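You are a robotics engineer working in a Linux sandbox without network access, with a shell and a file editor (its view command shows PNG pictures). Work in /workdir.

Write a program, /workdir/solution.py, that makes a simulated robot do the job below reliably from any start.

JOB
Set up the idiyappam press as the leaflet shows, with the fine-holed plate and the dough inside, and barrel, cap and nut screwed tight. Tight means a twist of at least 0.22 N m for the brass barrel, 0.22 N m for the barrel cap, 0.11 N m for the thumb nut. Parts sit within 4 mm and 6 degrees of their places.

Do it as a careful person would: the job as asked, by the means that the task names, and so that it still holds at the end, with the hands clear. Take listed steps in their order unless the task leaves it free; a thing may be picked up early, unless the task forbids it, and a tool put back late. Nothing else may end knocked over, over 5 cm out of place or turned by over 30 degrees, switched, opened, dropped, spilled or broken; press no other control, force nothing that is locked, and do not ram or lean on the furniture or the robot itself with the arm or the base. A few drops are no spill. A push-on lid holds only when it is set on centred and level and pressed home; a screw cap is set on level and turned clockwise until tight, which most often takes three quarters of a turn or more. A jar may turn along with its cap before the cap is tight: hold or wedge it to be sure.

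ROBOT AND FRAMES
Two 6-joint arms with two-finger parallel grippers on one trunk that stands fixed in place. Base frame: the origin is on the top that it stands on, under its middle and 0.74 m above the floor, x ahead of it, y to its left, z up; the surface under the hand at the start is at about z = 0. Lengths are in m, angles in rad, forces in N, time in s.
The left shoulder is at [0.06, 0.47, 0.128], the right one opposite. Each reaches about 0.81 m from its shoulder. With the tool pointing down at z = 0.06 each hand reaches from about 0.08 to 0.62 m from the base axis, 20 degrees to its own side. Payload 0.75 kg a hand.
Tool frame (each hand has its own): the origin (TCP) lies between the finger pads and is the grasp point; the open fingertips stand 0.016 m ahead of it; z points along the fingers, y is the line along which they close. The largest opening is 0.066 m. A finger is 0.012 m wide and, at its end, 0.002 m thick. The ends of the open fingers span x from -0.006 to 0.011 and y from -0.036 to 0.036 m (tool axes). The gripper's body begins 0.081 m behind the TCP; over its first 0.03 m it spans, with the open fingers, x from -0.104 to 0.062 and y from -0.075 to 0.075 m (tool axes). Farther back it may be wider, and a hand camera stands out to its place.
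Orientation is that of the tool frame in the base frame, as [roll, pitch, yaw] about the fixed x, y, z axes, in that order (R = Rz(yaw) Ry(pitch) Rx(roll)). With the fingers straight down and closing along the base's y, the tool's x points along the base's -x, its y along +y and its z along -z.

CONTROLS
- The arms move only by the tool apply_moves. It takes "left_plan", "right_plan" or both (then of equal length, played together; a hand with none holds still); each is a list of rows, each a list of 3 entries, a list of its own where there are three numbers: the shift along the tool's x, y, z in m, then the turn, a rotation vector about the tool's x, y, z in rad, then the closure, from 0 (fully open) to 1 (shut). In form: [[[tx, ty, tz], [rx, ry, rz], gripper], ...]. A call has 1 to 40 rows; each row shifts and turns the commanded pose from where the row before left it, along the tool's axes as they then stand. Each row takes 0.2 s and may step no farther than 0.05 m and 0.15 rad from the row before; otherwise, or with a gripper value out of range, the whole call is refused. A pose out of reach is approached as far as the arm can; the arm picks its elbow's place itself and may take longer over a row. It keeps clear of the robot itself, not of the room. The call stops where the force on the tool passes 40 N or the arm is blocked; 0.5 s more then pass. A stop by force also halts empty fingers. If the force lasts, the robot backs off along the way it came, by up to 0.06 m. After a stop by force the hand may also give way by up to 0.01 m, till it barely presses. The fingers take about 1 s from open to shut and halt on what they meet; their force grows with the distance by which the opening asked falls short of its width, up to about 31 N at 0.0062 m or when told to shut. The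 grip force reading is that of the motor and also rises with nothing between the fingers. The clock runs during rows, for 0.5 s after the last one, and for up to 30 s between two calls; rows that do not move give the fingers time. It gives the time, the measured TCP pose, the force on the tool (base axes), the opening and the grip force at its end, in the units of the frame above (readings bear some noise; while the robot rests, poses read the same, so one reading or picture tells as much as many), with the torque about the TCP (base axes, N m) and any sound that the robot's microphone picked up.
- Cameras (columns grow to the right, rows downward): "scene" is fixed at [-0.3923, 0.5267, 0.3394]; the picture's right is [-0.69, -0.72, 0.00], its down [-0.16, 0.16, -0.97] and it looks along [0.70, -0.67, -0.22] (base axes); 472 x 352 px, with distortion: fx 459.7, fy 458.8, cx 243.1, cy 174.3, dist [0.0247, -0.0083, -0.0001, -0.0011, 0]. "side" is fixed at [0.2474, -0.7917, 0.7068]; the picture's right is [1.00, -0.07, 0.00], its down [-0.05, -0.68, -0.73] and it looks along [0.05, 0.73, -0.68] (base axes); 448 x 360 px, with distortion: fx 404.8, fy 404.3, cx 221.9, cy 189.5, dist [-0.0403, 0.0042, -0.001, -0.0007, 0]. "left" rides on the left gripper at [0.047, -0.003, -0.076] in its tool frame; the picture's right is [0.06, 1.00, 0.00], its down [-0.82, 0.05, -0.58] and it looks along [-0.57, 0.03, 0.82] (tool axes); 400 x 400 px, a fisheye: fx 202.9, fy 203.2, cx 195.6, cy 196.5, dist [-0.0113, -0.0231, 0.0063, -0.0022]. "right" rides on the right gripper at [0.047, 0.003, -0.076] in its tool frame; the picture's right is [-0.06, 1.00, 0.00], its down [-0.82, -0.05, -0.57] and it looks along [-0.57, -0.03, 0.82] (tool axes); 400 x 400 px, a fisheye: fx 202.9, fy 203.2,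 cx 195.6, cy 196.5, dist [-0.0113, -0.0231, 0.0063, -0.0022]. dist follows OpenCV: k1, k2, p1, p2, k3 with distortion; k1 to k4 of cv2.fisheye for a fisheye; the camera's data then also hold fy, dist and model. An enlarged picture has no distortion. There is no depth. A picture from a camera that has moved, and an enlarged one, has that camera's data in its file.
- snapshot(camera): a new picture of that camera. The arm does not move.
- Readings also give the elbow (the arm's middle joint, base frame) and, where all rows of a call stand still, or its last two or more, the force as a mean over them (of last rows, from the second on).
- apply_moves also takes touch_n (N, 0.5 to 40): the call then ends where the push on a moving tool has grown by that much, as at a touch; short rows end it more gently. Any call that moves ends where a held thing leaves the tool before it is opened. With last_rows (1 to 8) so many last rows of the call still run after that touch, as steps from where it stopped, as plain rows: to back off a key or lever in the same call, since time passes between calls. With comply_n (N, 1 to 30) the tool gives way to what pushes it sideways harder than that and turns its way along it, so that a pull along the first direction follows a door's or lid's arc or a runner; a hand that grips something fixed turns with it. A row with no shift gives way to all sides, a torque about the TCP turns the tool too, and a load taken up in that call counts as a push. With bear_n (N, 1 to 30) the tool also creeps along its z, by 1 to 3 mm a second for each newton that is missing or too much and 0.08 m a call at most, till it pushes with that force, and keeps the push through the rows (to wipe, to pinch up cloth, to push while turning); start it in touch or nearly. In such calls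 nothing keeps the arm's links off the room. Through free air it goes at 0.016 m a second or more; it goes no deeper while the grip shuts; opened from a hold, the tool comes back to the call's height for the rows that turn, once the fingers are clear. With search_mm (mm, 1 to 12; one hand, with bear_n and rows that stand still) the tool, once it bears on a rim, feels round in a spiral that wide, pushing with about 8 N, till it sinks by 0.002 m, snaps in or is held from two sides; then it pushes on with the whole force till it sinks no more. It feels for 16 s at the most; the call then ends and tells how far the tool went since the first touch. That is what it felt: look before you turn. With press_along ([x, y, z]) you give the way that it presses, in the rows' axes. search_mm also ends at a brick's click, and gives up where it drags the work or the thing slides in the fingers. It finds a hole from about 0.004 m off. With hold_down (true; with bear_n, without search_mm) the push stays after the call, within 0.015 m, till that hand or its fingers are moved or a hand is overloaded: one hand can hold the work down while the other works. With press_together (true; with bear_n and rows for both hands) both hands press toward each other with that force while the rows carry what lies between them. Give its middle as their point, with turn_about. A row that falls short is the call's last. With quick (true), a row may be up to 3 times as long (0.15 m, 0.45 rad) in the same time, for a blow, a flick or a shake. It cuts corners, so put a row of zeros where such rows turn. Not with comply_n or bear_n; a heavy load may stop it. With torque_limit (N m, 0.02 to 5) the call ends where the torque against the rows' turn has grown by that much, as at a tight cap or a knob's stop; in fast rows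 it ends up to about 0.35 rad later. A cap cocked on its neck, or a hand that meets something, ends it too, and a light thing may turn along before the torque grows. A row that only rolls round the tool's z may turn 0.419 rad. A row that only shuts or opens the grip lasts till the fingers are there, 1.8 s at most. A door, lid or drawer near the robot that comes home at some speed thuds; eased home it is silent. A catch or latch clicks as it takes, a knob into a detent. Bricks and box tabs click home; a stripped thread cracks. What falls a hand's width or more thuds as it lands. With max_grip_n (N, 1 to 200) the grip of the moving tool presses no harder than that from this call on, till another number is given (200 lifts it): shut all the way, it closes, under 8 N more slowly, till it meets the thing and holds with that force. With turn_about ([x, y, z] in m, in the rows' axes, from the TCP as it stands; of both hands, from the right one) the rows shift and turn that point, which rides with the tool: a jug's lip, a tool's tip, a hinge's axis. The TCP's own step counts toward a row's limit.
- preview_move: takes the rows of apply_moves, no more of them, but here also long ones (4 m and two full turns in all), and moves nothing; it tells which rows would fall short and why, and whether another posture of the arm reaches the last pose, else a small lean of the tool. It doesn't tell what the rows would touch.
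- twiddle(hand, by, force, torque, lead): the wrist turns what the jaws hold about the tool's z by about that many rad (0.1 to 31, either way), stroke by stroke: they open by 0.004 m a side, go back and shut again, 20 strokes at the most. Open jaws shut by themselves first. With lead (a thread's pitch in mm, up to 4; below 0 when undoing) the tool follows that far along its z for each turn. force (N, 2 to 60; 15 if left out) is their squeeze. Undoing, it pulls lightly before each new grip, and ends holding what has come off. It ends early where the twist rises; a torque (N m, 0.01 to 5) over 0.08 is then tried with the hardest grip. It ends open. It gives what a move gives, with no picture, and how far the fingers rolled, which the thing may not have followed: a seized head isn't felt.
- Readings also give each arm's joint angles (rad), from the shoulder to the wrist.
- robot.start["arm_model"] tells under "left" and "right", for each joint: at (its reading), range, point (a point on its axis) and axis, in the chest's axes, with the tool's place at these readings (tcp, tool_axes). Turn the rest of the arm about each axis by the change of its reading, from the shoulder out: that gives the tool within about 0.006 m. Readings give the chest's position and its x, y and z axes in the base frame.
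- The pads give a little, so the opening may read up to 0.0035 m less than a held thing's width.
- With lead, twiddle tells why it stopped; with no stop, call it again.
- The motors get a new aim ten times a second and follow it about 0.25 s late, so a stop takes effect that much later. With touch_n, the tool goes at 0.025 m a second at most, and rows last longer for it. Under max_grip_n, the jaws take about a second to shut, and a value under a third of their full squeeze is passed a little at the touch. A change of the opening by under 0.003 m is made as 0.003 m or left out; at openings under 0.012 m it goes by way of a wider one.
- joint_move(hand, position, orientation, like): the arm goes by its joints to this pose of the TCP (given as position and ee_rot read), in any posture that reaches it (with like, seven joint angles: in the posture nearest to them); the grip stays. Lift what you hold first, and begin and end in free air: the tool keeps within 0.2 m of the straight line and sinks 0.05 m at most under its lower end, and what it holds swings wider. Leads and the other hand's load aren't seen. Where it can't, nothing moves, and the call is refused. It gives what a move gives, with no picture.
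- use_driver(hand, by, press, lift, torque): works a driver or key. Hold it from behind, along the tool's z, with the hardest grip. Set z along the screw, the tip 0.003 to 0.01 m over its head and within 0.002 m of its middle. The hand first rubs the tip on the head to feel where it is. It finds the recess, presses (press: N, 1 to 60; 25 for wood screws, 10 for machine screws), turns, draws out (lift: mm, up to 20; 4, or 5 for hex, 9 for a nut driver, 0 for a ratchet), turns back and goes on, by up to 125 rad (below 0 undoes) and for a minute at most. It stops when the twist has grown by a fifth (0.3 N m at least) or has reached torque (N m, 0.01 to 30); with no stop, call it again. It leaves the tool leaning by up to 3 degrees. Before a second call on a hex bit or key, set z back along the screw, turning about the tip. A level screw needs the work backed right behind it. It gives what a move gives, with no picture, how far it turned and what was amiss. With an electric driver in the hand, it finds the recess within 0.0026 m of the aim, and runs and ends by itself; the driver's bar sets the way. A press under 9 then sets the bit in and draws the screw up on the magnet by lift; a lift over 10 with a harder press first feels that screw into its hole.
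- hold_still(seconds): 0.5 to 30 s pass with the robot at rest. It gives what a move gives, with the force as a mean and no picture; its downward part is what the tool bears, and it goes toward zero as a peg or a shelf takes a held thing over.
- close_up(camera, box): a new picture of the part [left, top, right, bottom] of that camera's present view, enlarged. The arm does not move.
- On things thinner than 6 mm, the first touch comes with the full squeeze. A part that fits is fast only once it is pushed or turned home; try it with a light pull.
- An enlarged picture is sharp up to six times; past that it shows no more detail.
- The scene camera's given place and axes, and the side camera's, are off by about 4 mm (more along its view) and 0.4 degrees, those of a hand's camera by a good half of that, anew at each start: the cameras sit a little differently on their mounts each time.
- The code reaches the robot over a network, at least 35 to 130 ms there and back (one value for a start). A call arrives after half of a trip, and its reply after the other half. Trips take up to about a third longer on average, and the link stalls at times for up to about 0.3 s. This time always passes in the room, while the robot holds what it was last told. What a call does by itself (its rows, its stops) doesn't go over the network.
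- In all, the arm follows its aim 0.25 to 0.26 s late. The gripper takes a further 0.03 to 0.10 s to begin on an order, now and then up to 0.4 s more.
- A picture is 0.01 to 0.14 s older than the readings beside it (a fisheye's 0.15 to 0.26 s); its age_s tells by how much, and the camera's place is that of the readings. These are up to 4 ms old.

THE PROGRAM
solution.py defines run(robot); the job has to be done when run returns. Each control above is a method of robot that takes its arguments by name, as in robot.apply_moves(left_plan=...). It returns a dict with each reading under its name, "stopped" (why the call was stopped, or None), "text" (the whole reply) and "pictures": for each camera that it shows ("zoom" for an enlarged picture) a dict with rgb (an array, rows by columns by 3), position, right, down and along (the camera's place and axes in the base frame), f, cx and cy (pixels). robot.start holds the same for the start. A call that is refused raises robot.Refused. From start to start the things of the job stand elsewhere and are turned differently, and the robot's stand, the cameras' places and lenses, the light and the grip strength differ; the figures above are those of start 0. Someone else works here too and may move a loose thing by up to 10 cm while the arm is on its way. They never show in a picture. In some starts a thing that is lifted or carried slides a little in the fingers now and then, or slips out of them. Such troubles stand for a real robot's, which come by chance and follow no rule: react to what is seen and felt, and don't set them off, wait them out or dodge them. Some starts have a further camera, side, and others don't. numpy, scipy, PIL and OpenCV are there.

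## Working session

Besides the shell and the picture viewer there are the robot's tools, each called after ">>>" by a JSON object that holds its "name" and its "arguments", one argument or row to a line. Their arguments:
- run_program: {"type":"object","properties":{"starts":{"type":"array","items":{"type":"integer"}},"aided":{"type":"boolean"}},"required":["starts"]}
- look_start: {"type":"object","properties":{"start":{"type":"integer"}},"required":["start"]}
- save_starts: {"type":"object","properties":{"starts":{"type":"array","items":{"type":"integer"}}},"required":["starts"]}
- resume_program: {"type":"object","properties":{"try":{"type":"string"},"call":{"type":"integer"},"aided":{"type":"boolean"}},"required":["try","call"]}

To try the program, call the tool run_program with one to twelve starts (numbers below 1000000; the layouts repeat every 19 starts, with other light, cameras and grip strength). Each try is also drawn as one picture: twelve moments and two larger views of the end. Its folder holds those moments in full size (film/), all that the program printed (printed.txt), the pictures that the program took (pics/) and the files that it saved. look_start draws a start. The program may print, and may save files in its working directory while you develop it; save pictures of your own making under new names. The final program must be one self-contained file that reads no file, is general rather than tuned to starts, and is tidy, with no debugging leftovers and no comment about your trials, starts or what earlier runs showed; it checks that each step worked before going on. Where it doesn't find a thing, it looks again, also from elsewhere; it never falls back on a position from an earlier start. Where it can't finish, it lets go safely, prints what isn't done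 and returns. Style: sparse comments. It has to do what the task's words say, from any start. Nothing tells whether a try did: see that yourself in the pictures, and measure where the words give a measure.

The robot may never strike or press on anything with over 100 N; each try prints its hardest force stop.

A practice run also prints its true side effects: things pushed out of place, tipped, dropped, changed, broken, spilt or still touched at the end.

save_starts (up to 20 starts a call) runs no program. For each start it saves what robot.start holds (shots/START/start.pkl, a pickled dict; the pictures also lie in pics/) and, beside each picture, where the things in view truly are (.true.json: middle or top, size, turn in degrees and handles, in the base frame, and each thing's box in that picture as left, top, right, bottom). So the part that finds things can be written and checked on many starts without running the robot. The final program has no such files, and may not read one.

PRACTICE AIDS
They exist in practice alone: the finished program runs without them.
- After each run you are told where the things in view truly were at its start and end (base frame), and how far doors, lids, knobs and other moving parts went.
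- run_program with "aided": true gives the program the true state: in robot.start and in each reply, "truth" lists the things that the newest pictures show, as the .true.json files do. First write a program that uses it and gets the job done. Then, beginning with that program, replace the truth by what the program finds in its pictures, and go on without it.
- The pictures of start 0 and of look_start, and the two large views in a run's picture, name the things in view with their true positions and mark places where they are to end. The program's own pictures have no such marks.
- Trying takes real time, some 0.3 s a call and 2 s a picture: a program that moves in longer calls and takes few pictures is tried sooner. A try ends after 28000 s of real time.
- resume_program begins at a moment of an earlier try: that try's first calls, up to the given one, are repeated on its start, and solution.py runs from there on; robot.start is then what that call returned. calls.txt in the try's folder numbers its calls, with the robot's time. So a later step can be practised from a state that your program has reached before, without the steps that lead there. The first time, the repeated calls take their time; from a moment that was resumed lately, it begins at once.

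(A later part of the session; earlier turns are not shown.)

```bash
cd /workdir && cat src/g_find.py src/h_cell.py src/i_plan.py
```

```text
# ---------------------------------------------------------------- finding things

ON_TABLE = [0.01, 0.01, 0.0001, 0.002, 0.002, 0.3]
NEAR_BY = [0.008, 0.008, 0.003, 0.015, 0.015, 0.3]
ROUGHLY = [0.02, 0.02, 0.02, 0.1, 0.1, 0.3]


def overlap(view, thing, T):
    """How well the thing at T covers its colour in the view (None if out of sight), and a better T."""
    pieces = [view.project(apply(T, P)) for P in thing.patch.pieces]
    uv, middle = np.concatenate(pieces), apply(T, thing.patch.middle)
    if view.sample(view.free, uv).mean() < 0.55:
        return None, T
    pad = int(0.012 * view.focal[0] / norm(middle - view.eye)) + 1
    low, high = np.clip(uv.min(0) - pad, 0, None).astype(int), np.clip(uv.max(0) + pad, 0, view.size).astype(int)
    window = np.s_[low[1]:high[1], low[0]:high[0]]
    free = view.free[window]
    drawn = np.zeros(free.shape, np.uint8)
    for piece in pieces:
        cv2.fillConvexPoly(drawn, cv2.convexHull(np.clip((piece - low) * 8, -3e4, 3e4).astype(np.int32)), 1, shift=3)
    seen = view.colours[thing.colour][window] & free & (cv2.dilate(drawn, np.ones((2 * pad + 1,) * 2)) > 0)
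    drawn = (drawn > 0) & free
    if not seen.any() or not drawn.any():
        return 0.0, T
    step = (np.argwhere(seen).mean(0) - np.argwhere(drawn).mean(0))[::-1]
    shift = view.at_height(view.project(middle[None]) + step, middle[2])[0] - middle
    return (seen & drawn).sum() / (seen | drawn).sum(), shifted(T, shift)


def match(views, thing, T):
    scores = [s for s in (overlap(view, thing, T)[0] for view in views) if s is not None]
    return sum(scores) / (len(scores) + 0.2)


def turned(thing, T, angle):
    middle = pose(thing.centre(T))
    return middle @ spin(angle) @ inverse(middle) @ T


def matched(thing, T, like):
    """T turned about its own axis, as far as the thing's symmetry allows, to be most like another pose."""
    turn = heading(like[:3, 0] @ T[:3, :3])
    return T @ spin(turn - wrap(turn, thing.period) if thing.period else turn)


def is_round(thing, T):
    return not thing.period and abs(T[2, 2]) > 0.99


def align(view, thing, T):
    """T shifted and turned on the table to cover the thing's colour."""
    for angle in (0.2, 0.1, 0.05):
        options = [T] if is_round(thing, T) else [turned(thing, T, a) for a in (0, -angle, angle)]
        T = max((overlap(view, thing, S) for S in options), key=lambda result: result[0] or 0)[1]
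    return T


def blobs(view, colour):
    """Middles and areas of the patches of a colour; thin glints are left out."""
    mask = (view.colours[colour] & view.free).astype(np.uint8)
    kernel = np.ones((1 + 2 * int(view.focal[0] / 100),) * 2, np.uint8)
    mask = cv2.morphologyEx(mask, cv2.MORPH_OPEN if colour in ("steel", "white") else cv2.MORPH_CLOSE, kernel)
    _, _, stats, middles = cv2.connectedComponentsWithStats(mask)
    return [(uv, area) for uv, area in zip(middles[1:], stats[1:, 4]) if area > 25]


def guesses(view, thing, allowed):
    for (uv, area), rest in itertools.product(blobs(view, thing.colour), thing.rests):
        middle = apply(rest, thing.patch.middle)
        spot = view.at_height(uv, middle[2])[0]
        extent = np.sqrt(area) * norm(spot - view.eye) / view.focal[0]
        if allowed(spot) and 0.35 < extent / thing.patch.radius < 3:
            period = thing.period if thing.period and rest[2, 2] > 0.99 else 2 * np.pi
            angles = [0] if is_round(thing, rest) else np.arange(0, period - 0.01, 0.45)
            options = [pose(spot) @ spin(a) @ pose(-middle) @ rest for a in angles]
            scored = sorted(((overlap(view, thing, T)[0] or 0, i) for i, T in enumerate(options)), reverse=True)
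            yield from (align(view, thing, options[i]) for score, i in scored[:2] if score > 0.25)


def alike(thing, A, B):
    turn = abs(wrap(heading(A[:, 0]) - heading(B[:, 0]), thing.period or 2 * np.pi))
    return norm(A[:3, 3] - B[:3, 3]) < 0.008 and A[:3, 2] @ B[:3, 2] > 0.95 and (turn < 0.3 or is_round(thing, A))


def candidates(views, thing, allowed, hiders=(), spread=ON_TABLE):
    """The likeliest poses of the thing, best first, each with a score of colour and edges."""
    scored = [(match(views, thing, T), T) for view in views for T in guesses(view, thing, allowed)]
    distinct = []
    for score, T in sorted(scored, key=lambda item: -item[0]):
        if score > 0.25 and len(distinct) < 5 and not any(alike(thing, T, S) for S in distinct):
            distinct.append(T)
    found = []
    for T in distinct:
        near = sorted(views, key=lambda view: -(overlap(view, thing, T)[0] or 0))[:4]
        blurs = WIDE[4 - min(int(near[0].focal[0] / 100), 4):]
        fit = Fit(near, thing.shape, T, spread, hiders, blurs)
        found.append(((match(views, thing, fit.T) + fit.quality) / 2, fit.T))
    return sorted(found, key=lambda item: 0.05 * lean(item[1]) - item[0])


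def find_leaflet(views, leaflet):
    """The pose at which the sheet is pale and what lies round its lower part is not, or None."""
    face = [(x, 0, z) for x in np.linspace(-0.195, 0.195, 7) for z in (0.015, 0.06, 0.14)]
    sides = [(x, 0, z) for x in (-0.235, 0.235) for z in (0.01, 0.03, 0.06, 0.09)]
    front = [(x, -0.115, 0) for x in np.linspace(-0.2, 0.2, 7)]
    points = np.r_[apply(SHEET[1], face + sides), front]
    sign = np.r_[np.ones(len(face)), np.full(len(sides) + len(front), -1.4)]
    places = [pose((x, y, 0), rot_z(a)) for x in np.arange(0.36, 0.85, 0.018) for y in np.arange(-0.45, 0.45, 0.025)
              for a in np.arange(-2.0, -1.1, 0.08)]
    P, seen, pale = np.concatenate([apply(T, points) for T in places]), 0.3, 0
    for view in views:
        uv = view.project(P)
        free = view.sample(view.free, uv)
        seen, pale = seen + free, pale + free * (view.sample(view.colours["pale"], uv) - 0.5)
    scores = (pale / seen).reshape(len(places), -1) @ sign / len(sign)
    if scores.max() > 0.2:
        return Fit(views, leaflet.shape, places[scores.argmax()], ON_TABLE, blurs=(5, 3, 2, 1)).T
    return None


def hole_count(view, T):
    """How many separate holes show in the face of a plate at T."""
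    x, y = np.mgrid[-0.02:0.02:160j, -0.02:0.02:160j]
    top = 8 * MM if T[:3, 2] @ (view.eye - T[:3, 3]) > 0 else 0
    uv = view.project(apply(T, np.c_[x.ravel(), y.ravel(), np.full(x.size, top)]))
    face = cv2.remap(view.lab[..., 0], uv.reshape(160, 160, 2).astype(np.float32), None, cv2.INTER_LINEAR)
    ground = cv2.morphologyEx(face, cv2.MORPH_CLOSE, np.ones((15, 15)))
    dark = (face < 0.86 * ground) & (np.hypot(x, y) < 0.02)
    areas = cv2.connectedComponentsWithStats(dark.astype(np.uint8))[2][1:, 4]
    return int(((areas > 6) & (areas < 150)).sum())


def calibrate_mount(arm):
    """Finds where the camera sits on the hand from the open fingertips."""
    tips = Shape(*(Wire((FINGERTIP + [0, arm.width / 2 / MM, 0]) * [1, side, 1]) for side in (-1, 1)))
    view = arm.close_up(apply(arm.tool, tips.points), 0.006)
    view.free[:] = True
    spread = [0.003] * 3 + [0.002] * 3
    fits = [Fit([view], tips, arm.tool @ pose((x, y, 0)), spread, blurs=WIDE)
            for x, y in itertools.product((-0.003, 0, 0.003), repeat=2)]
    best = max(fits, key=lambda fit: fit.quality)
    if best.quality > 0.6:
        arm.mount = arm.seen_mount = inverse(best.T) @ view.T


def most_unlike(postures, count):
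    """So many of the postures, as unlike each other as may be, in the order of the wrist's roll."""
    scaled = np.reshape(postures, (-1, 6)) * [2, 2, 2, 1.5, 1.5, 0.5]
    chosen = [0][:len(postures)]
    while len(chosen) < min(count, len(postures)):
        chosen.append(np.min([norm(scaled - scaled[i], axis=1) for i in chosen], 0).argmax())
    return sorted((postures[i] for i in chosen), key=lambda q: q[5])


def calibrate_joints(arms, sights, stand):
    """Fits the arms' joint offsets to sights (view, fit) of the stand; gives its pose and each sight's miss."""
    spread = np.tile([0.02, 0.006, 0.006, 0.045, 0.02, 0.05] + [0.0004] * 3 + [0.003] * 3, len(arms))
    floor = np.diag([0.0003 ** 2] * 3 + [0.002 ** 2] * 3)
    weights = [np.linalg.inv(np.linalg.cholesky(4 * np.linalg.inv(fit.information + np.eye(6)) + floor))
               for _, fit in sights]
    seen = [inverse(view.T) @ fit.T for view, fit in sights]

    def settle(x):
        for arm, y in zip(arms, x[3:].reshape(-1, 12)):
            arm.offsets, arm.mount = y[:6], nudge(arm.seen_mount, y[6:])
        T = pose((x[0], x[1], 0), rot_z(x[2]))
        return T, [gap(view.arm.tool_at(view.q) @ view.arm.mount @ S, T) for (view, _), S in zip(sights, seen)]

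    def residuals(x):
        return np.concatenate([W @ miss for W, miss in zip(weights, settle(x)[1])] + [x[3:] / spread])

    start = np.r_[stand[:2, 3], heading(stand[:, 0]), np.concatenate([np.r_[a.offsets, np.zeros(6)] for a in arms])]
    T, misses = settle(least_squares(residuals, start, loss="soft_l1", x_scale=0.01).x)
    for arm in arms:
        arm.read(arm.reply)
    return T, norm(np.array(misses)[:, :3], axis=1)


# ---------------------------------------------------------------- the work place

SURVEY = [(0.38, 0.38, 0), (0.32, 0.12, 0), (0.19, 0.1, np.pi), (0.2, 0.3, np.pi)]
SECOND_SURVEY = [(0.17, 0.2, 0), (0.3, 0.56, 0), (0.42, 0.2, 0), (0.3, 0.2, np.pi), (0.1, 0.22, -2.4),
                 (0.26, 0.55, np.pi)]
SURE = 0.48


class Cell:
    """The two arms and what is known of the things round them."""

    def __init__(self, robot):
        self.robot, self.kit = robot, Kit()
        self.arms = [Arm(robot, "left"), Arm(robot, "right")]
        self.fitted, self.calibrated = [], False

    def other(self, arm):
        return self.arms[arm is self.arms[0]]

    def known(self, *without):
        return [thing for thing in self.kit.things if thing.T is not None and thing not in without]

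    def hiders(self, *without):
        return [(thing.shape, thing.T) for thing in self.known(*without)]

    def room(self, arm, *without, alone=False):
        wall = 0.6 if self.kit.leaflet.T is None else self.kit.leaflet.T[0, 3] + 0.085
        return Room(arm, [] if alone else [self.other(arm)], self.known(arm.load, *without), wall)

    def travel(self, arm, T):
        q = arm.reach(T, 0)
        if q is None:
            raise Trouble(f"the {arm.side} arm does not reach its place")
        arm.follow(self.room(arm).route(q), rest=2)

    def park(self, arm):
        T = pose((0.3, -0.5 * arm.sign, 0.25), DOWN)
        if norm(gap(T, arm.tool)[:3]) > 0.02:
            self.travel(arm, T)

    def survey(self, spots):
        views = []
        for arm in self.arms:
            self.park(self.other(arm))
            for x, y, yaw in spots:
                with contextlib.suppress(Trouble):
                    self.travel(arm, pose((x, -y * arm.sign, 0.25), rot_z(-yaw * arm.sign) @ DOWN))
                    if arm.seen_mount is None:
                        calibrate_mount(arm)
                    views.append(arm.snapshot())
            if arm.seen_mount is None:
                raise Trouble(f"the {arm.side} camera does not show the fingertips")
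        return views

    def viewpoints(self, arm, middle, distances):
        """Postures from which the camera looks at a point."""
        for tilt, turn, roll, distance in itertools.product((0, 0.35, 0.7), np.arange(-2, 3) * 0.6, around(8),
                                                            distances):
            R = rot_z(heading(middle - arm.shoulder) + turn) @ rot_y(np.pi - tilt) @ rot_z(roll)
            T = pose(middle, R) @ pose((-0.045, 0, -distance))
            q = arm.reach(T)
            if q is not None and T[0, 3] > 0.12:
                yield q

    def face(self, middle):
        """Takes a hand's camera near a point; gives the arm."""
        for arm in sorted(self.arms, key=lambda arm: norm(middle - arm.shoulder)):
            self.park(self.other(arm))
            room = self.room(arm)
            for q in sorted(self.viewpoints(arm, middle, (0.07, 0.1)), key=lambda q: norm(q - arm.q) + strain(q)):
                if room.gap(q, OPENING) > 0.03:
                    arm.follow(room.route(q), rest=2)
                    return arm
        raise Trouble("no hand can go near for a close look")

    def sight_stand(self, arm, border):
        stand = self.kit.stand
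        view = arm.close_up(apply(stand.T, stand.shape.points), border)
        fit = Fit([view], stand.shape, stand.T, ROUGHLY, blurs=WIDE)
        if fit.quality < 0.6:
            for _, T in candidates([view], stand, lambda spot: True, spread=ROUGHLY)[:1]:
                fit = Fit([view], stand.shape, matched(stand, T, stand.T), ROUGHLY, blurs=WIDE)
        return (view, fit) if fit.quality > 0.5 else None

    def calibrate(self):
        """Learns the arms' joint offsets by looking at the stand from many postures; tells whether they agree."""
        stand, sights, misses = self.kit.stand, [], []
        for arm in self.arms[::-1]:
            self.park(self.other(arm))
            room = self.room(arm)
            pool = [q for q in self.viewpoints(arm, stand.centre(), (0.17, 0.22))
                    if arm.tool_at(q)[2, 3] > 0.16 and room.gap(q, OPENING) > 0.035]
            for i, q in enumerate(most_unlike(pool, 8)):
                with contextlib.suppress(Trouble):
                    arm.follow(room.route(q), rest=2)
                    sight = self.sight_stand(arm, 0.04 if i < 3 else 0.015)
                    if sight:
                        sights.append(sight)
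                        stand.T, misses = calibrate_joints(self.arms, sights, stand.T)
        counts = [sum(view.arm is arm and miss < 2 * MM for (view, _), miss in zip(sights, misses))
                  for arm in self.arms]
        return min(counts) >= 6

    def is_vacant(self, spot, *without):
        """Whether a patch of colour at the spot is neither on the leaflet nor on a thing already found."""
        if spot[0] < -0.09 or abs(spot[1]) > 0.66:
            return False
        if self.kit.leaflet.T is not None:
            x, y, _ = apply(inverse(self.kit.leaflet.T), spot)
            if y > 0.1 or (abs(x) < 0.23 and y > -0.1):
                return False
        return all(other.shape.tree.query(apply(inverse(other.T), spot))[0] > 0.012
                   and norm(spot[:2] - other.centre()[:2]) > 0.02
                   for other in self.known(self.kit.leaflet, self.kit.saucer, *without))

    def find(self, views, thing):
        found = candidates(views, thing, lambda spot: self.is_vacant(spot, thing), self.hiders(thing))
        thing.T = found[0][1] if found and found[0][0] > SURE - 0.08 * (thing.colour == "white") else None
        return thing.T is not None

    def move_press(self, T):
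        stand = self.kit.stand
        for part in self.fitted:
            part.T = T @ inverse(stand.T) @ part.T
        stand.T = T

    def find_press(self, views):
        stand, press = self.kit.stand, self.kit.press(self.fitted)
        found = [each for view in views
                 for each in candidates([view], press, lambda spot: self.is_vacant(spot, stand, *self.fitted))]
        score, T = max(found, key=lambda each: each[0], default=(0, None))
        if score > SURE:
            self.move_press(T if stand.T is None else matched(stand, T, stand.T))
        return score > SURE

    def find_plates(self, views):
        """Finds the plates on their pegs or on the table, and tells the fine one by its many holes."""
        kit = self.kit
        plates = [plate for plate in (kit.plate, *kit.spares) if plate not in self.fitted]
        pegs = [] if kit.rest.T is None else [kit.rest.T @ pose((x, 0, PEG_TOP)) for x in PEGS]
        seen = [Fit(views, kit.plate.shape, T, ON_TABLE, blurs=(3, 2, 1)).T for T in pegs]
        for plate, T in zip(plates, [T for T in seen if match(views, kit.plate, T) > 0.45]):
            plate.T = T
        for plate in plates:
            if plate.T is None:
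                self.find(views, plate)
        if kit.plate in plates:
            for plate in [plate for plate in plates if plate.T is not None]:
                view = self.face(plate.centre()).close_up(apply(plate.T, plate.shape.points), 0.012)
                plate.T = best_fit([view], plate.shape, plate.T, NEAR_BY).T
                if hole_count(view, plate.T) > 20:
                    plate.T, kit.plate.T = kit.plate.T, plate.T
                    return
            kit.plate.T = None

    def find_loose(self, views):
        kit = self.kit
        for thing in (kit.rest, kit.barrel, kit.cap, kit.plunger, kit.nut, kit.handle):
            if thing.T is None:
                self.find(views, thing)
        if kit.dough.T is None and self.find(views, kit.dish):
            kit.saucer.T, kit.dough.T = kit.dish.T, shifted(kit.dish.T, SAUCER_FLOOR * UP)
        for thing in (kit.saucer, kit.dough):
            if thing.T is None:
                self.find(views, thing)
        self.find_plates(views)

    def take_stock(self):
        """Looks the table over and finds everything anew, from further places too while a part is missing."""
        kit, views = self.kit, []
        for spots in (SURVEY, SECOND_SURVEY):
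            views += self.survey(spots)
            for thing in self.known(kit.stand, kit.leaflet, *self.fitted):
                thing.T = None
            if kit.leaflet.T is None:
                kit.leaflet.T = find_leaflet(views, kit.leaflet)
            found = self.find_press(views)
            if found and not self.calibrated:
                self.calibrated = self.calibrate()
                if not self.calibrated:
                    raise Trouble("the sights of the stand do not agree")
                for view in views:
                    view.place()
                kit.leaflet.T = find_leaflet(views, kit.leaflet)
            if found:
                self.find_loose(views)
                if all(part.T is not None for part in kit.parts):
                    break
        if not found:
            raise Trouble("the stand is not to be seen")


# ---------------------------------------------------------------- choosing grips

APPROACH, LIFT = 0.06, 0.04
TILTS = np.arange(-11, 13) * 15 * DEG


def strain(q):
    """A cost that grows as joints come near their limits."""
    margin = np.minimum(q - JOINT_LOW, JOINT_HIGH - q) / SLACK
    return float(np.exp(-margin / 1.5).sum())


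def grips(part, T):
    """Grips on the part at T, with their tilts, that have the fingers closing level and pointing down."""
    up = T[2, :3]
    if part.period == np.pi:
        turns = [0, np.pi]
    else:
        turns = around(24) if abs(up[2]) > 0.95 else heading(up) + around(2)
    for turn, tilt in itertools.product(turns, TILTS):
        if np.sin(tilt) * (up[0] * np.cos(turn) + up[1] * np.sin(turn)) + np.cos(tilt) * up[2] > 0.48:
            yield tilt, part.grip(turn, tilt)


def holds(part, T, rooms, slack=0.5, away=APPROACH, above=LIFT, slant=np.pi):
    """For each arm and tilt, the cost and the pose of the best grip on the part at T."""
    best = {}
    for room in rooms:
        arm, options = room.arm, []
        for tilt, G in grips(part, T):
            tool = T @ G
            q = arm.reach(tool, slack) if abs(tilt) < slant + 0.01 else None
            if q is not None:
                near = [arm.reach(S, slack) for S in (backed(tool, away), shifted(tool, above * UP))]
                if all(p is not None and np.abs(p - q).max() < 1 for p in near):
                    slope = np.arccos(-tool[2, 2].clip(-1, 1))
                    options.append((strain(q) + 0.3 * strain(near[1]) + slope + slope ** 2, tilt, G, q, near[0]))
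        for cost, tilt, G, q, before in sorted(options, key=lambda option: option[0]):
            if cost < best.get((arm, tilt), (np.inf,))[0]:
                clear = min(room.gap(q, part.opening), room.gap(before, part.opening))
                cost += 1.5 * np.exp(-clear / 0.006)
                if clear > 2.5 * MM and cost < best.get((arm, tilt), (np.inf,))[0]:
                    best[arm, tilt] = cost, G
    return best


def free_places(part, rest, room, turns):
    """Poses on the table, well apart, at which the part has room in that way of resting."""
    low = KDTree(room.points[room.points[:, 2] < 0.1, :2])
    grid = np.mgrid[0.1:0.47:0.01, -0.34:0.35:0.01].reshape(2, -1).T
    for T in [spin(turn) @ rest for turn in turns]:
        footprint = np.unique((apply(T, part.shape.points)[:, :2] / 0.012).round(), axis=0) * 0.012
        space = low.query(grid[:, None] + footprint, distance_upper_bound=0.04)[0].min(1).clip(0, 0.04)
        spots = []
        for i in np.argsort(0.15 * np.abs(grid[:, 1]) - space):
            if space[i] > 0.015 and all(norm(grid[i] - s) > 0.04 + 0.25 * len(turns) ** 0.5 * abs(s[1]) for s in spots):
                spots.append(grid[i])
                yield shifted(T, np.r_[grid[i], 0])


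def next_hop(part, goals, rooms, away):
    """The arm and grip for taking the part now, and where to put it down (None: it can go straight on).

    goals holds a cost for each arm and tilt with which the part can be put on.
    """
    here = holds(part, part.T, rooms, away=away, above=min(away, LIFT))
    onward = {key: (cost, None) for key, cost in goals.items()}
    stops = []
    for rests in ([], part.rests[:1], part.rests[1:2]):
        for rest in rests:
            turns = around(6) if rest[2, 2] < 0.99 else around(12)[:6] if part.period == np.pi else [0]
            stops += [(T, holds(part, T, rooms, 1.2)) for T in free_places(part, rest, rooms[0], turns)]
        for _, (T, there) in itertools.product(range(3), stops):
            rest_cost = min((there[key][0] + onward[key][0] for key in there if key in onward), default=np.inf)
            for key, (cost, G) in there.items():
                total = cost + rest_cost + 2 + norm(T[:2, 3] - part.T[:2, 3])
                if total < onward.get(key, (np.inf,))[0]:
                    onward[key] = total, (T, G)
        ways = [(here[key][0] + onward[key][0], i, key) for i, key in enumerate(here) if key in onward]
        if ways:
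            key = min(ways)[2]
            return key[0], here[key][1], onward[key][1]
    raise Trouble(f"neither hand can take the {part.name}")


def stem_hold(room, cap):
    """The best grip from the side on the plunger's stem, in the cap's frame, below a hand that turns the nut."""
    arm, options = room.arm, []
    swept = [apply(cap @ pose(0.1 * UP, DOWN) @ spin(a), BODY_POINTS) for a in around(12)]
    room.points = np.concatenate([room.points, *swept])
    for turn, slope, roll in itertools.product(around(36), (0, 0.08), around(2)):
        G = backed(pose(0.042 * UP, rot_z(turn) @ rot_y(np.pi / 2 + slope) @ rot_z(roll)), 3 * MM)
        qs = [arm.reach(backed(cap @ G, away), 0.5) for away in (0, APPROACH)]
        if all(q is not None for q in qs) and np.ptp(qs, axis=0).max() < 1:
            clear = min(room.gap(q, 0.034) for q in qs)
            if clear > 3 * MM:
                options.append((max(map(strain, qs)) + 3 * np.exp(-clear / 0.01) + slope, G))
    if not options:
        raise Trouble("no hand can hold the plunger's stem")
    return min(options, key=lambda option: option[0])[1]
```

```bash
cd /workdir && cat dev/o_dev.py dev/o_t.py dev/lg.py dev/rd.py dev/zs.py dev/nuts.py dev/kin.py dev/build.py
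```

```text
import pickle, os, time, traceback, glob
np.set_printoptions(suppress=True,linewidth=200,precision=2)
NM={'stand':'press stand','plate rest':'plate rest','barrel':'brass barrel','cap':'barrel cap','plunger':'brass plunger','nut':'thumb nut','handle':'cross handle','dough':'dough roll','fine-holed plate':'fine-holed plate','leaflet':'leaflet','saucer':'steel saucer'}
RESUME=None; RB=None; LOGF=None; DEPTH=[0]; JOB=None
class Log:
    def __init__(s,robot,n=0): s.r=robot; s.n=n; s.log=[]; s.start=robot.start; s.Refused=robot.Refused; s.truth={}; s.t=0; s._add('start',{},robot.start)
    def _add(s,n,k,r):
        d={a:b for a,b in r.items() if a!='pictures'}; d['pictures']={}; d['call']=s.n; s.t=r.get('time_s',s.t)
        for t in r.get('truth') or []: s.truth[t['name']]=t
        for c,p in r.get('pictures',{}).items():
            f=sorted((x for x in os.listdir('pics') if x.endswith('_'+c+'.png')),key=lambda x:int(x.split('_')[0]))
            d['pictures'][c]=dict({a:b for a,b in p.items() if a!='rgb'},file=f[-1] if f else None); p['file']=f[-1] if f else None
        s.log.append((n,k,d))
        if r.get('stopped') or 'out of reach' in r.get('text','') or any(w in r.get('text','').lower() for w in('sound','heard')): say('!!',extra(r))
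    def __getattr__(s,n):
        if n.startswith('__'): raise AttributeError(n)
        def f(**k):
            s.n+=1
            try: r=getattr(s.r,n)(**k)
            except s.Refused as e: say('REFUSED',n,e); raise
            s._add(n,k,r); return r
        return f
    def save(s): pickle.dump(s.log,open('log.pkl','wb'))
def say(*a):
    if LOGF: print(f'{RB.n:4d} {RB.t:4.0f} '+' '*DEPTH[0],*a,file=LOGF,flush=True)
def state(J):
    K=J.kit; ix=lambda t:None if t is None else K.things.index(t)
    return dict(T=[t.T for t in K.things],n=RB.n,calibrated=J.calibrated,lists={k:[ix(t) for t in getattr(J,k)] for k in('fitted','to_do','tight')},
        arms=[dict({k:v for k,v in a.__dict__.items() if k not in('robot','load','reply')},load=ix(a.load),reply={k:v for k,v in a.reply.items() if k!='pictures'}) for a in J.arms])
def ckpt(J,name):
    pickle.dump(state(J),open(f'ck_{RB.n}.pkl','wb')); say(f'== {name}: ck_{RB.n}')
def restore(cls,robot,path):
    s=pickle.load(open(path,'rb')); robot.n=s['n']; robot.start=dict(robot.start,**{k:v for a in s['arms'] for k,v in a['reply'].items() if k not in robot.start}); robot.start['pictures']={a['side']:a['lens'] for a in s['arms']}
    J=cls(robot); K=J.kit
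    for t,T in zip(K.things,s['T']): t.T=T
    for k,v in s['lists'].items(): setattr(J,k,[K.things[i] for i in v])
    J.calibrated=s['calibrated']
    for a,d in zip(J.arms,s['arms']): a.__dict__.update(d); a.load=None if d['load'] is None else K.things[d['load']]
    return J
def errs(J,only=None):
    out=[]
    for t in J.kit.things:
        if only and t not in only: continue
        if t.T is None: out.append(t.name[:7]+' NONE'); continue
        if t.name in NM and NM[t.name] in RB.truth:
            W=RB.truth[NM[t.name]]; out.append(f'{t.name[:7]} {((t.centre()-W["centre"])*1e3).round().astype(int)}')
        else: out.append(f'{t.name[:7]} {(t.centre()*1e3).round().astype(int)}')
    return ' '.join(out)
def overlay(v,items,name=None,k=1):
    im=cv2.resize(v.rgb[:,:,::-1].copy(),None,fx=k,fy=k,interpolation=cv2.INTER_CUBIC)
    for i,(shape,T) in enumerate(items):
        X=v.visible_edges(shape,T,[h for j,h in enumerate(items) if j!=i])[0]
        for u in v.project(apply(T,X)) if len(X) else []:
            u=np.round((u+0.5)*k-0.5).astype(int); im[u[1],u[0]]=(255,0,255); im[u[1],u[0]+1]=(255,255,0)
    if name: cv2.imwrite(name,im)
    return im
def rd(arm):
    r=arm.reply; s=arm.side; return f"F{np.array(r[s+'_ft_force'])} M{np.array(r[s+'_moment'])} w{arm.width*1e3:.1f} g{r[s+'_grip_force']} stop={r['stopped']}"
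def tr(name):
    t=RB.truth.get(NM.get(name,name)); return '' if t is None else f"true {t['centre']} yaw {t['yaw']} tilt {t['tilt']}"
def extra(r):
    return ' | '.join(l for l in r['text'].split('\n') if not l.startswith(('left_','right_','chest','time_s')))[:400]
SC=np.array([1e3,1e3,1e3,57.3,57.3,57.3])
def brief(x):
    if isinstance(x,Arm): return x.side
    if isinstance(x,Thing): return x.name[:7]
    if isinstance(x,np.ndarray) and x.shape==(4,4): return f'{(x[:3,3]*1e3).round().astype(int)}L{lean(x)/DEG:.0f}'.replace('  ',' ')
    if isinstance(x,(float,np.floating)): return f'{x:.3f}'
    if isinstance(x,(tuple,list)): return '('+','.join(map(brief,x[:4]))+')'
    if isinstance(x,(dict,Room,View)): return '.'
    return str(x)
_best_fit=best_fit
def best_fit(views,shape,guess,*a,**k):
    f=_best_fit(views,shape,guess,*a,**k); t=next((t for t in JOB.kit.things if t.shape is shape),JOB.kit.dough if len(shape.solids)==1 else JOB.kit.stand); W=RB.truth.get(NM.get(t.name))
    say(f'fit {t.name[:7]} q{f.quality:.2f} d',(gap(f.T,guess)*SC).round(1),'at',(f.T[:3,3]*1e3).round(1),f'L{lean(f.T)/DEG:.1f}','' if W is None else f'err {((t.centre(f.T)-W["centre"])*1e3).round(1)}')
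    overlay(views[0],[(shape,f.T)],f'v{RB.n:04d}.jpg'); return f
def traced(owner,name,after=None,before=None):
    g=getattr(owner,name) if owner else globals()[name]
    def f(*a,**k):
        shown=a[1:] if owner and owner is not Arm else a
        if before: before(*a)
        say(name,*[brief(x) for x in shown]); DEPTH[0]+=1; t=time.process_time()
        try: r=g(*a,**k)
        except Trouble as e: say('x',e); raise
        finally: DEPTH[0]-=1
        t=time.process_time()-t
        if r is not None or after: say('->',name,'' if r is None else brief(r),after(*a) if after else '')
        return r
    if owner: setattr(owner,name,f)
    else: globals()[name]=f
for _n in('put_down','set_aside','free_hands','pick','put_on','is_seated','set_handle','place_stand','calibrate','find_press','find_on_press'):
    traced(Job,_n)
traced(Job,'recover',before=lambda J,p:ckpt(J,'recover'))
traced(Job,'take_stock',lambda J:errs(J))
traced(Job,'mount',lambda J,p:tr(p.name),lambda J,p:ckpt(J,'mount '+p.name))
traced(Job,'tighten',lambda J,p:tr(p.name),lambda J,p:ckpt(J,'tighten '+p.name))
traced(Job,'close_on',lambda J,a,p:f'w{a.width*1e3:.1f}')
traced(Job,'stroke',lambda J,a,p,*_:tr(p.name)+f' z{a.tool[2,3]*1e3:.1f}')
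traced(Job,'lower',lambda J,a,T,*_:f'left {(gap(a.load.T,T)*SC).round(1)}')
traced(None,'hole_count')
traced(Job,'insert',before=lambda J,a,p,T:say('entry',(gap(p.T,T)*SC).round(1)))
_trace=Arm.trace
def _tr(a,poses,**k):
    if len(poses)==len(SPIRAL) and a.load and k.get('rest')==1 and norm(poses[0][:3,3]-poses[-1][:3,3])<0.001:
        z=a.tool[2,3]; _trace(a,poses,**k); say(f'wiggle {(z-poses[-1][2,3])*1e3:.1f}>{(a.tool[2,3]-poses[-1][2,3])*1e3:.1f} at {a.load.T[2,3]*1e3:.0f}')
    else: _trace(a,poses,**k)
Arm.trace=_tr
_next_hop=next_hop
def next_hop(part,*a,**k):
    arm,G,stop=r=_next_hop(part,*a,**k); say('hop',part.name[:7],arm.side,'tilt',round(np.arccos(np.clip(-G[2,2],-1,1))/DEG),None if stop is None else brief(stop[0])); return r
def go(J):
    J.work(); print('left to do:',[p.name for p in J.to_do],f'calls {RB.n} t {RB.t:.0f} cpu {time.process_time():.0f}')
def run(robot):
    global RB,LOGF,JOB
    RB=Log(robot); LOGF=open('log.txt','w')
    try:
        JOB=restore(Job,RB,RESUME) if RESUME else Job(RB)
        go(JOB)
    except Exception: print(traceback.format_exc()[-1200:])
    finally: RB.save()
def reread(J,n):
    RB.n=n
    for a in J.arms: a.read(RB.start); a.aim=None; a.closure=float(np.clip(1-a.width/OPENING,0,1))
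def yaws(tag,*names):
    RB.snapshot(camera='scene'); print(tag,' '.join(f"{n} {RB.truth[NM[n]]['yaw']:.0f} z{RB.truth[NM[n]]['centre'][2]}" for n in names))
RESUME='/workdir/runs/042_start18/ck_86.pkl'
def go(J):
    reread(J,95); arm=J.arms[1]; stand=J.kit.stand; arm.closure=1.0
    start=arm.tool; aim=shifted(start,0.009*UP); goal=shifted(start,np.array([-0.053,-0.054,0]))
    for k in range(22):
        left=gap(goal,arm.tool)[:3]*[1,1,0]
        if norm(left)<0.003: break
        if k: aim=shifted(aim,left*min(0.8,0.008/norm(left)))
        try: arm.trace([aim],free=False)
        except Trouble as e: print(e); break
        r=arm.reply; RB.snapshot(camera='scene'); t=RB.truth['press stand']
        print(k,(gap(aim,start)*SC)[:3].round(),(gap(arm.tool,start)*SC).round(),r['right_ft_force'],round(arm.width*1e3,1),t['centre'],t['yaw'],t['tilt'])
    arm.relax(); arm.open_to(OPENING,rest=1); arm.slide(backed(arm.tool,0.06))
"""lg.py run [from to]: full log of a call range; without range a digest"""
import sys,re,glob
for run in sorted(glob.glob('/workdir/runs/'+sys.argv[1]+'*')):
    try: L=open(run+'/log.txt').read().split('\n')[:-1]
    except OSError: print(run,'no log'); continue
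    tidy=lambda l:re.sub(r' +',' ',l.replace('np.float64','')).replace('[ ','[').strip()[:190]
    print('#',run.split('/')[-1])
    if len(sys.argv)>2:
        for l in L:
            if int(sys.argv[2])<=int(l[:4])<=int(sys.argv[3]): print(tidy(re.sub(r"\w+ joints allow.*?\] \|",'',l)))
        continue
    out=[]; last=None
    for l in L:
        n=int(l[:4]); b=l[10:].strip()
        if b.startswith('== mount'): out.append(f'\n {n} {b[9:13]}:')
        elif b.startswith('== recover') and n: out.append(f'RECOVER@{n}')
        elif b.startswith('hop'): out.append(re.sub(r'hop .*? (left|right) tilt ',lambda m:m[1][0],tidy(b)).replace(' None',''))
        elif b.startswith('x '):
            if b!=last: out.append(f'X@{n}<{b[2:]}>')
        elif b.startswith('-> stroke'):
            m=re.match(r'-> stroke \((.*?),(\w+)',b); out.append(f'{float(m[1]):.1f}'+'T'*(m[2]=='True'))
        elif b.startswith('fit') and float(re.search(r' q([\d.]+)',b)[1])<0.6: out.append(f'lowq@{n}({b[4:8]} {re.search(r" q([0-9.]+)",b)[1]})')
        elif b.startswith('wiggle'): out.append(f'W@{n}({b[7:]})')
        elif b.startswith('-> insert False'): out.append(f'BLOCKED@{n}')
        elif b.startswith('-> is_seated False'): out.append(f'UNSEATED@{n}')
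        elif b.startswith('-> hole_count'): out.append('h'+b.split()[2])
        elif b.startswith('-> take_stock') and 'NONE' in b: out.append('missing:'+','.join(re.findall(r'(\S+) ?\S* NONE',b)))
        elif b.startswith(('!!','REFUSED')) and 'torque grew' not in b: out.append(f'!@{n}<'+re.sub(r"\w+ joints allow.*?\] \|",'',b[2:]).strip()[:110]+'>')
        last=b
    print(' '.join(out), '| end',L[-1][:10] if L else '')
"""rd.py run from to: readings"""
import sys,pickle,glob,numpy as np
np.set_printoptions(suppress=True,linewidth=200,precision=2)
run=glob.glob('/workdir/runs/'+sys.argv[1])[0]
for n,k,r in pickle.load(open(run+'/log.pkl','rb')):
    if int(sys.argv[2])<=r['call']<=int(sys.argv[3]) and n not in('close_up','snapshot'):
        h=k.get('hand') or ('left' if 'left_plan' in k else 'right'); rows=k.get(h+'_plan') or []
        T={t['name']:t for t in r.get('truth') or []}
        print(r['call'],n[:5],h[0],len(rows),'sum',(np.sum([x[0] for x in rows],0)*1e3).round(1) if rows else '','pos',(np.array(r[h+'_position'])*1e3).round(1),'F',r[h+'_ft_force'],'M',r[h+'_moment'],'w',r[h+'_gripper_width'],'g',r[h+'_grip_force'],r['stopped'] and r['stopped'][:30],*[(T[x]['centre'],T[x]['yaw'],T[x].get('tilt')) for x in sys.argv[4:] if x in T])
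import pickle,sys,glob,re
for run in sorted(glob.glob('/workdir/runs/'+sys.argv[1]+'*')):
    L=pickle.load(open(run+'/log.pkl','rb')); last=None; out=[]; on=False
    marks={int(l[:4]):l.split('==')[1].split(':')[0].split()[0][0]+'-'+l.split('==')[1].split(':')[0].split()[-1][:4] for l in open(run+'/log.txt') if '==' in l}
    for n,k,r in L:
        T={t['name']:t for t in r.get('truth') or []}
        if r['call'] in marks and on: out.append(f"[{marks[r['call']]}@{r['call']}]")
        if 'brass plunger' in T:
            z=T['brass plunger']['centre'][2]
            if 0.15<z<0.176:
                on=True
                if z!=last and (z<0.172 or last is None or last<0.172): out.append(f"{r['call']}:{z*1e3:.0f}")
            last=z
    print(run[-7:],' '.join(out)[:int(sys.argv[2])])
"""nut strokes: yaws of nut, handle, plunger; moments"""
import pickle,sys,glob,numpy as np
for run in sorted(glob.glob('/workdir/runs/'+sys.argv[1]+'*')):
    L=pickle.load(open(run+'/log.pkl','rb')); print('#',run[-7:]); T={}; c=0
    for n,k,r in L:
        T.update({t['name']:t for t in r.get('truth') or []})
        if 0<k.get('torque_limit',1)<0.2:
            h='left' if 'left_plan' in k else 'right'; o='right' if h=='left' else 'left'; c+=1
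            if c in(1,6,7) or 7<c<int(sys.argv[2]): print(r['call'],f"nut {T['thumb nut']['yaw']:.0f} z{T['thumb nut']['centre'][2]} han {T['cross handle']['yaw']:.0f} z{T['cross handle']['centre'][2]} plu {T['brass plunger']['yaw']:.0f} z{T['brass plunger']['centre'][2]}",'Mz',r[h+'_moment'][2],'Fz',r[h+'_ft_force'][2],'help g',r[o+'_grip_force'],'w',r[o+'_gripper_width'],'T' if r['stopped'] else '')
"""kinematic dry run of the whole job on the saved layouts"""
import sys; sys.path.insert(0,'/workdir/dev')
exec(open('/workdir/dev/off.py').read())
OUT=[]; MING={}
def setq(a,q):
    a.q=np.array(q); a.tool=a.tool_at(a.q)
    if a.load: a.load.T=a.tool@a.in_hand
def follow(a,path,rest=0,free=True):
    J.t+=0.2*len(path)+0.7; J.n+=1
    for q in path: setq(a,q)
def play(a,steps,**k):
    J.t+=0.2*len(steps)+0.7; J.n+=1
    T=a.tool
    for S in steps: T=T@S
    q=a.angles(T)
    if abs(q[5])>3: raise Trouble('roll limit')
    setq(a,q); return False
def roll(a,angle,step,pitch=0.0,push=0.0,**k):
    J.t+=0.2*abs(angle)/step+0.7; J.n+=1
    if 'torque_limit' in k and J.left<0: angle=0.2
    q=a.q.copy(); q[5]+=a.sign*angle
    if abs(q[5])>2.98: raise Trouble('roll limit')
    setq(a,q)
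    if 'torque_limit' in k:
        J.left-=angle*pitch/2/np.pi
        if J.left<0: a.reply={'stopped':'torque'}; return True
    return False
def open_to(a,w,rest=0): a.width=min(w,OPENING)
Arm.follow,Arm.play,Arm.roll,Arm.open_to=follow,play,roll,open_to
Arm.relax=lambda a:None
def close_on(J,arm,part): arm.width=part.width
Arm.learn=lambda *a:None; Job.close_on=close_on; Job.look_at=lambda J,*a:True; Job.look_in_hand=lambda J,a:True
_t=Job.tighten
def tighten(J,part): J.left=part.rise; _t(J,part)
Job.tighten=tighten
_n=next_hop
def next_hop(part,*a,**k):
    arm,G,stop=r=_n(part,*a,**k); OUT.append(f'{arm.side[0]}{round(np.arccos(np.clip(-G[2,2],-1,1))/DEG)}'+('' if stop is None else f'>({stop[0][0,3]:.2f},{stop[0][1,3]:.2f},{lean(stop[0])/DEG:.0f})')); return r
_s=stem_hold
def stem_hold(room,cap):
    G=_s(room,cap); T=cap@G
    if J.kit.nut in J.fitted: OUT.append(f'stem {heading(T[:,2])/DEG:.0f} cam{T[2,0]:+.1f} gap{room.gap(room.arm.reach(T,0),0.034)*1e3:.0f} q{room.arm.reach(T,0)[3:]}')
    return G
for s in map(int,sys.argv[1:]):
    J=layout(s); J.t=J.n=0; OUT.clear(); t0=time.time(); S=J.kit.stand.T
    for a in J.arms: a.width=OPENING
    try:
        for p in J.kit.parts:
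            OUT.append(p.name[:4]+':'); J.mount(p)
        OUT.append('handle %.0f'%(wrap(heading(J.kit.handle.T[:,0])-heading(J.kit.stand.T[:,0]),np.pi/3)/DEG))
    except Trouble as e: OUT.append('TROUBLE '+str(e))
    print(s,f'moved {apart(S,J.kit.stand.T)*1e3:.0f} t{J.t:.0f} n{J.n} cpu{time.time()-t0:.0f}',' '.join(OUT),flush=True)
import sys,glob
s=''.join(open(f).read() for f in sorted(glob.glob('/workdir/src/*.py')))
for f in sys.argv[1:]: s+='\n\n'+open(f).read()
open('/workdir/solution.py','w').write(s); compile(s,'solution.py','exec'); print(len(s.split('\n')),'lines')
```

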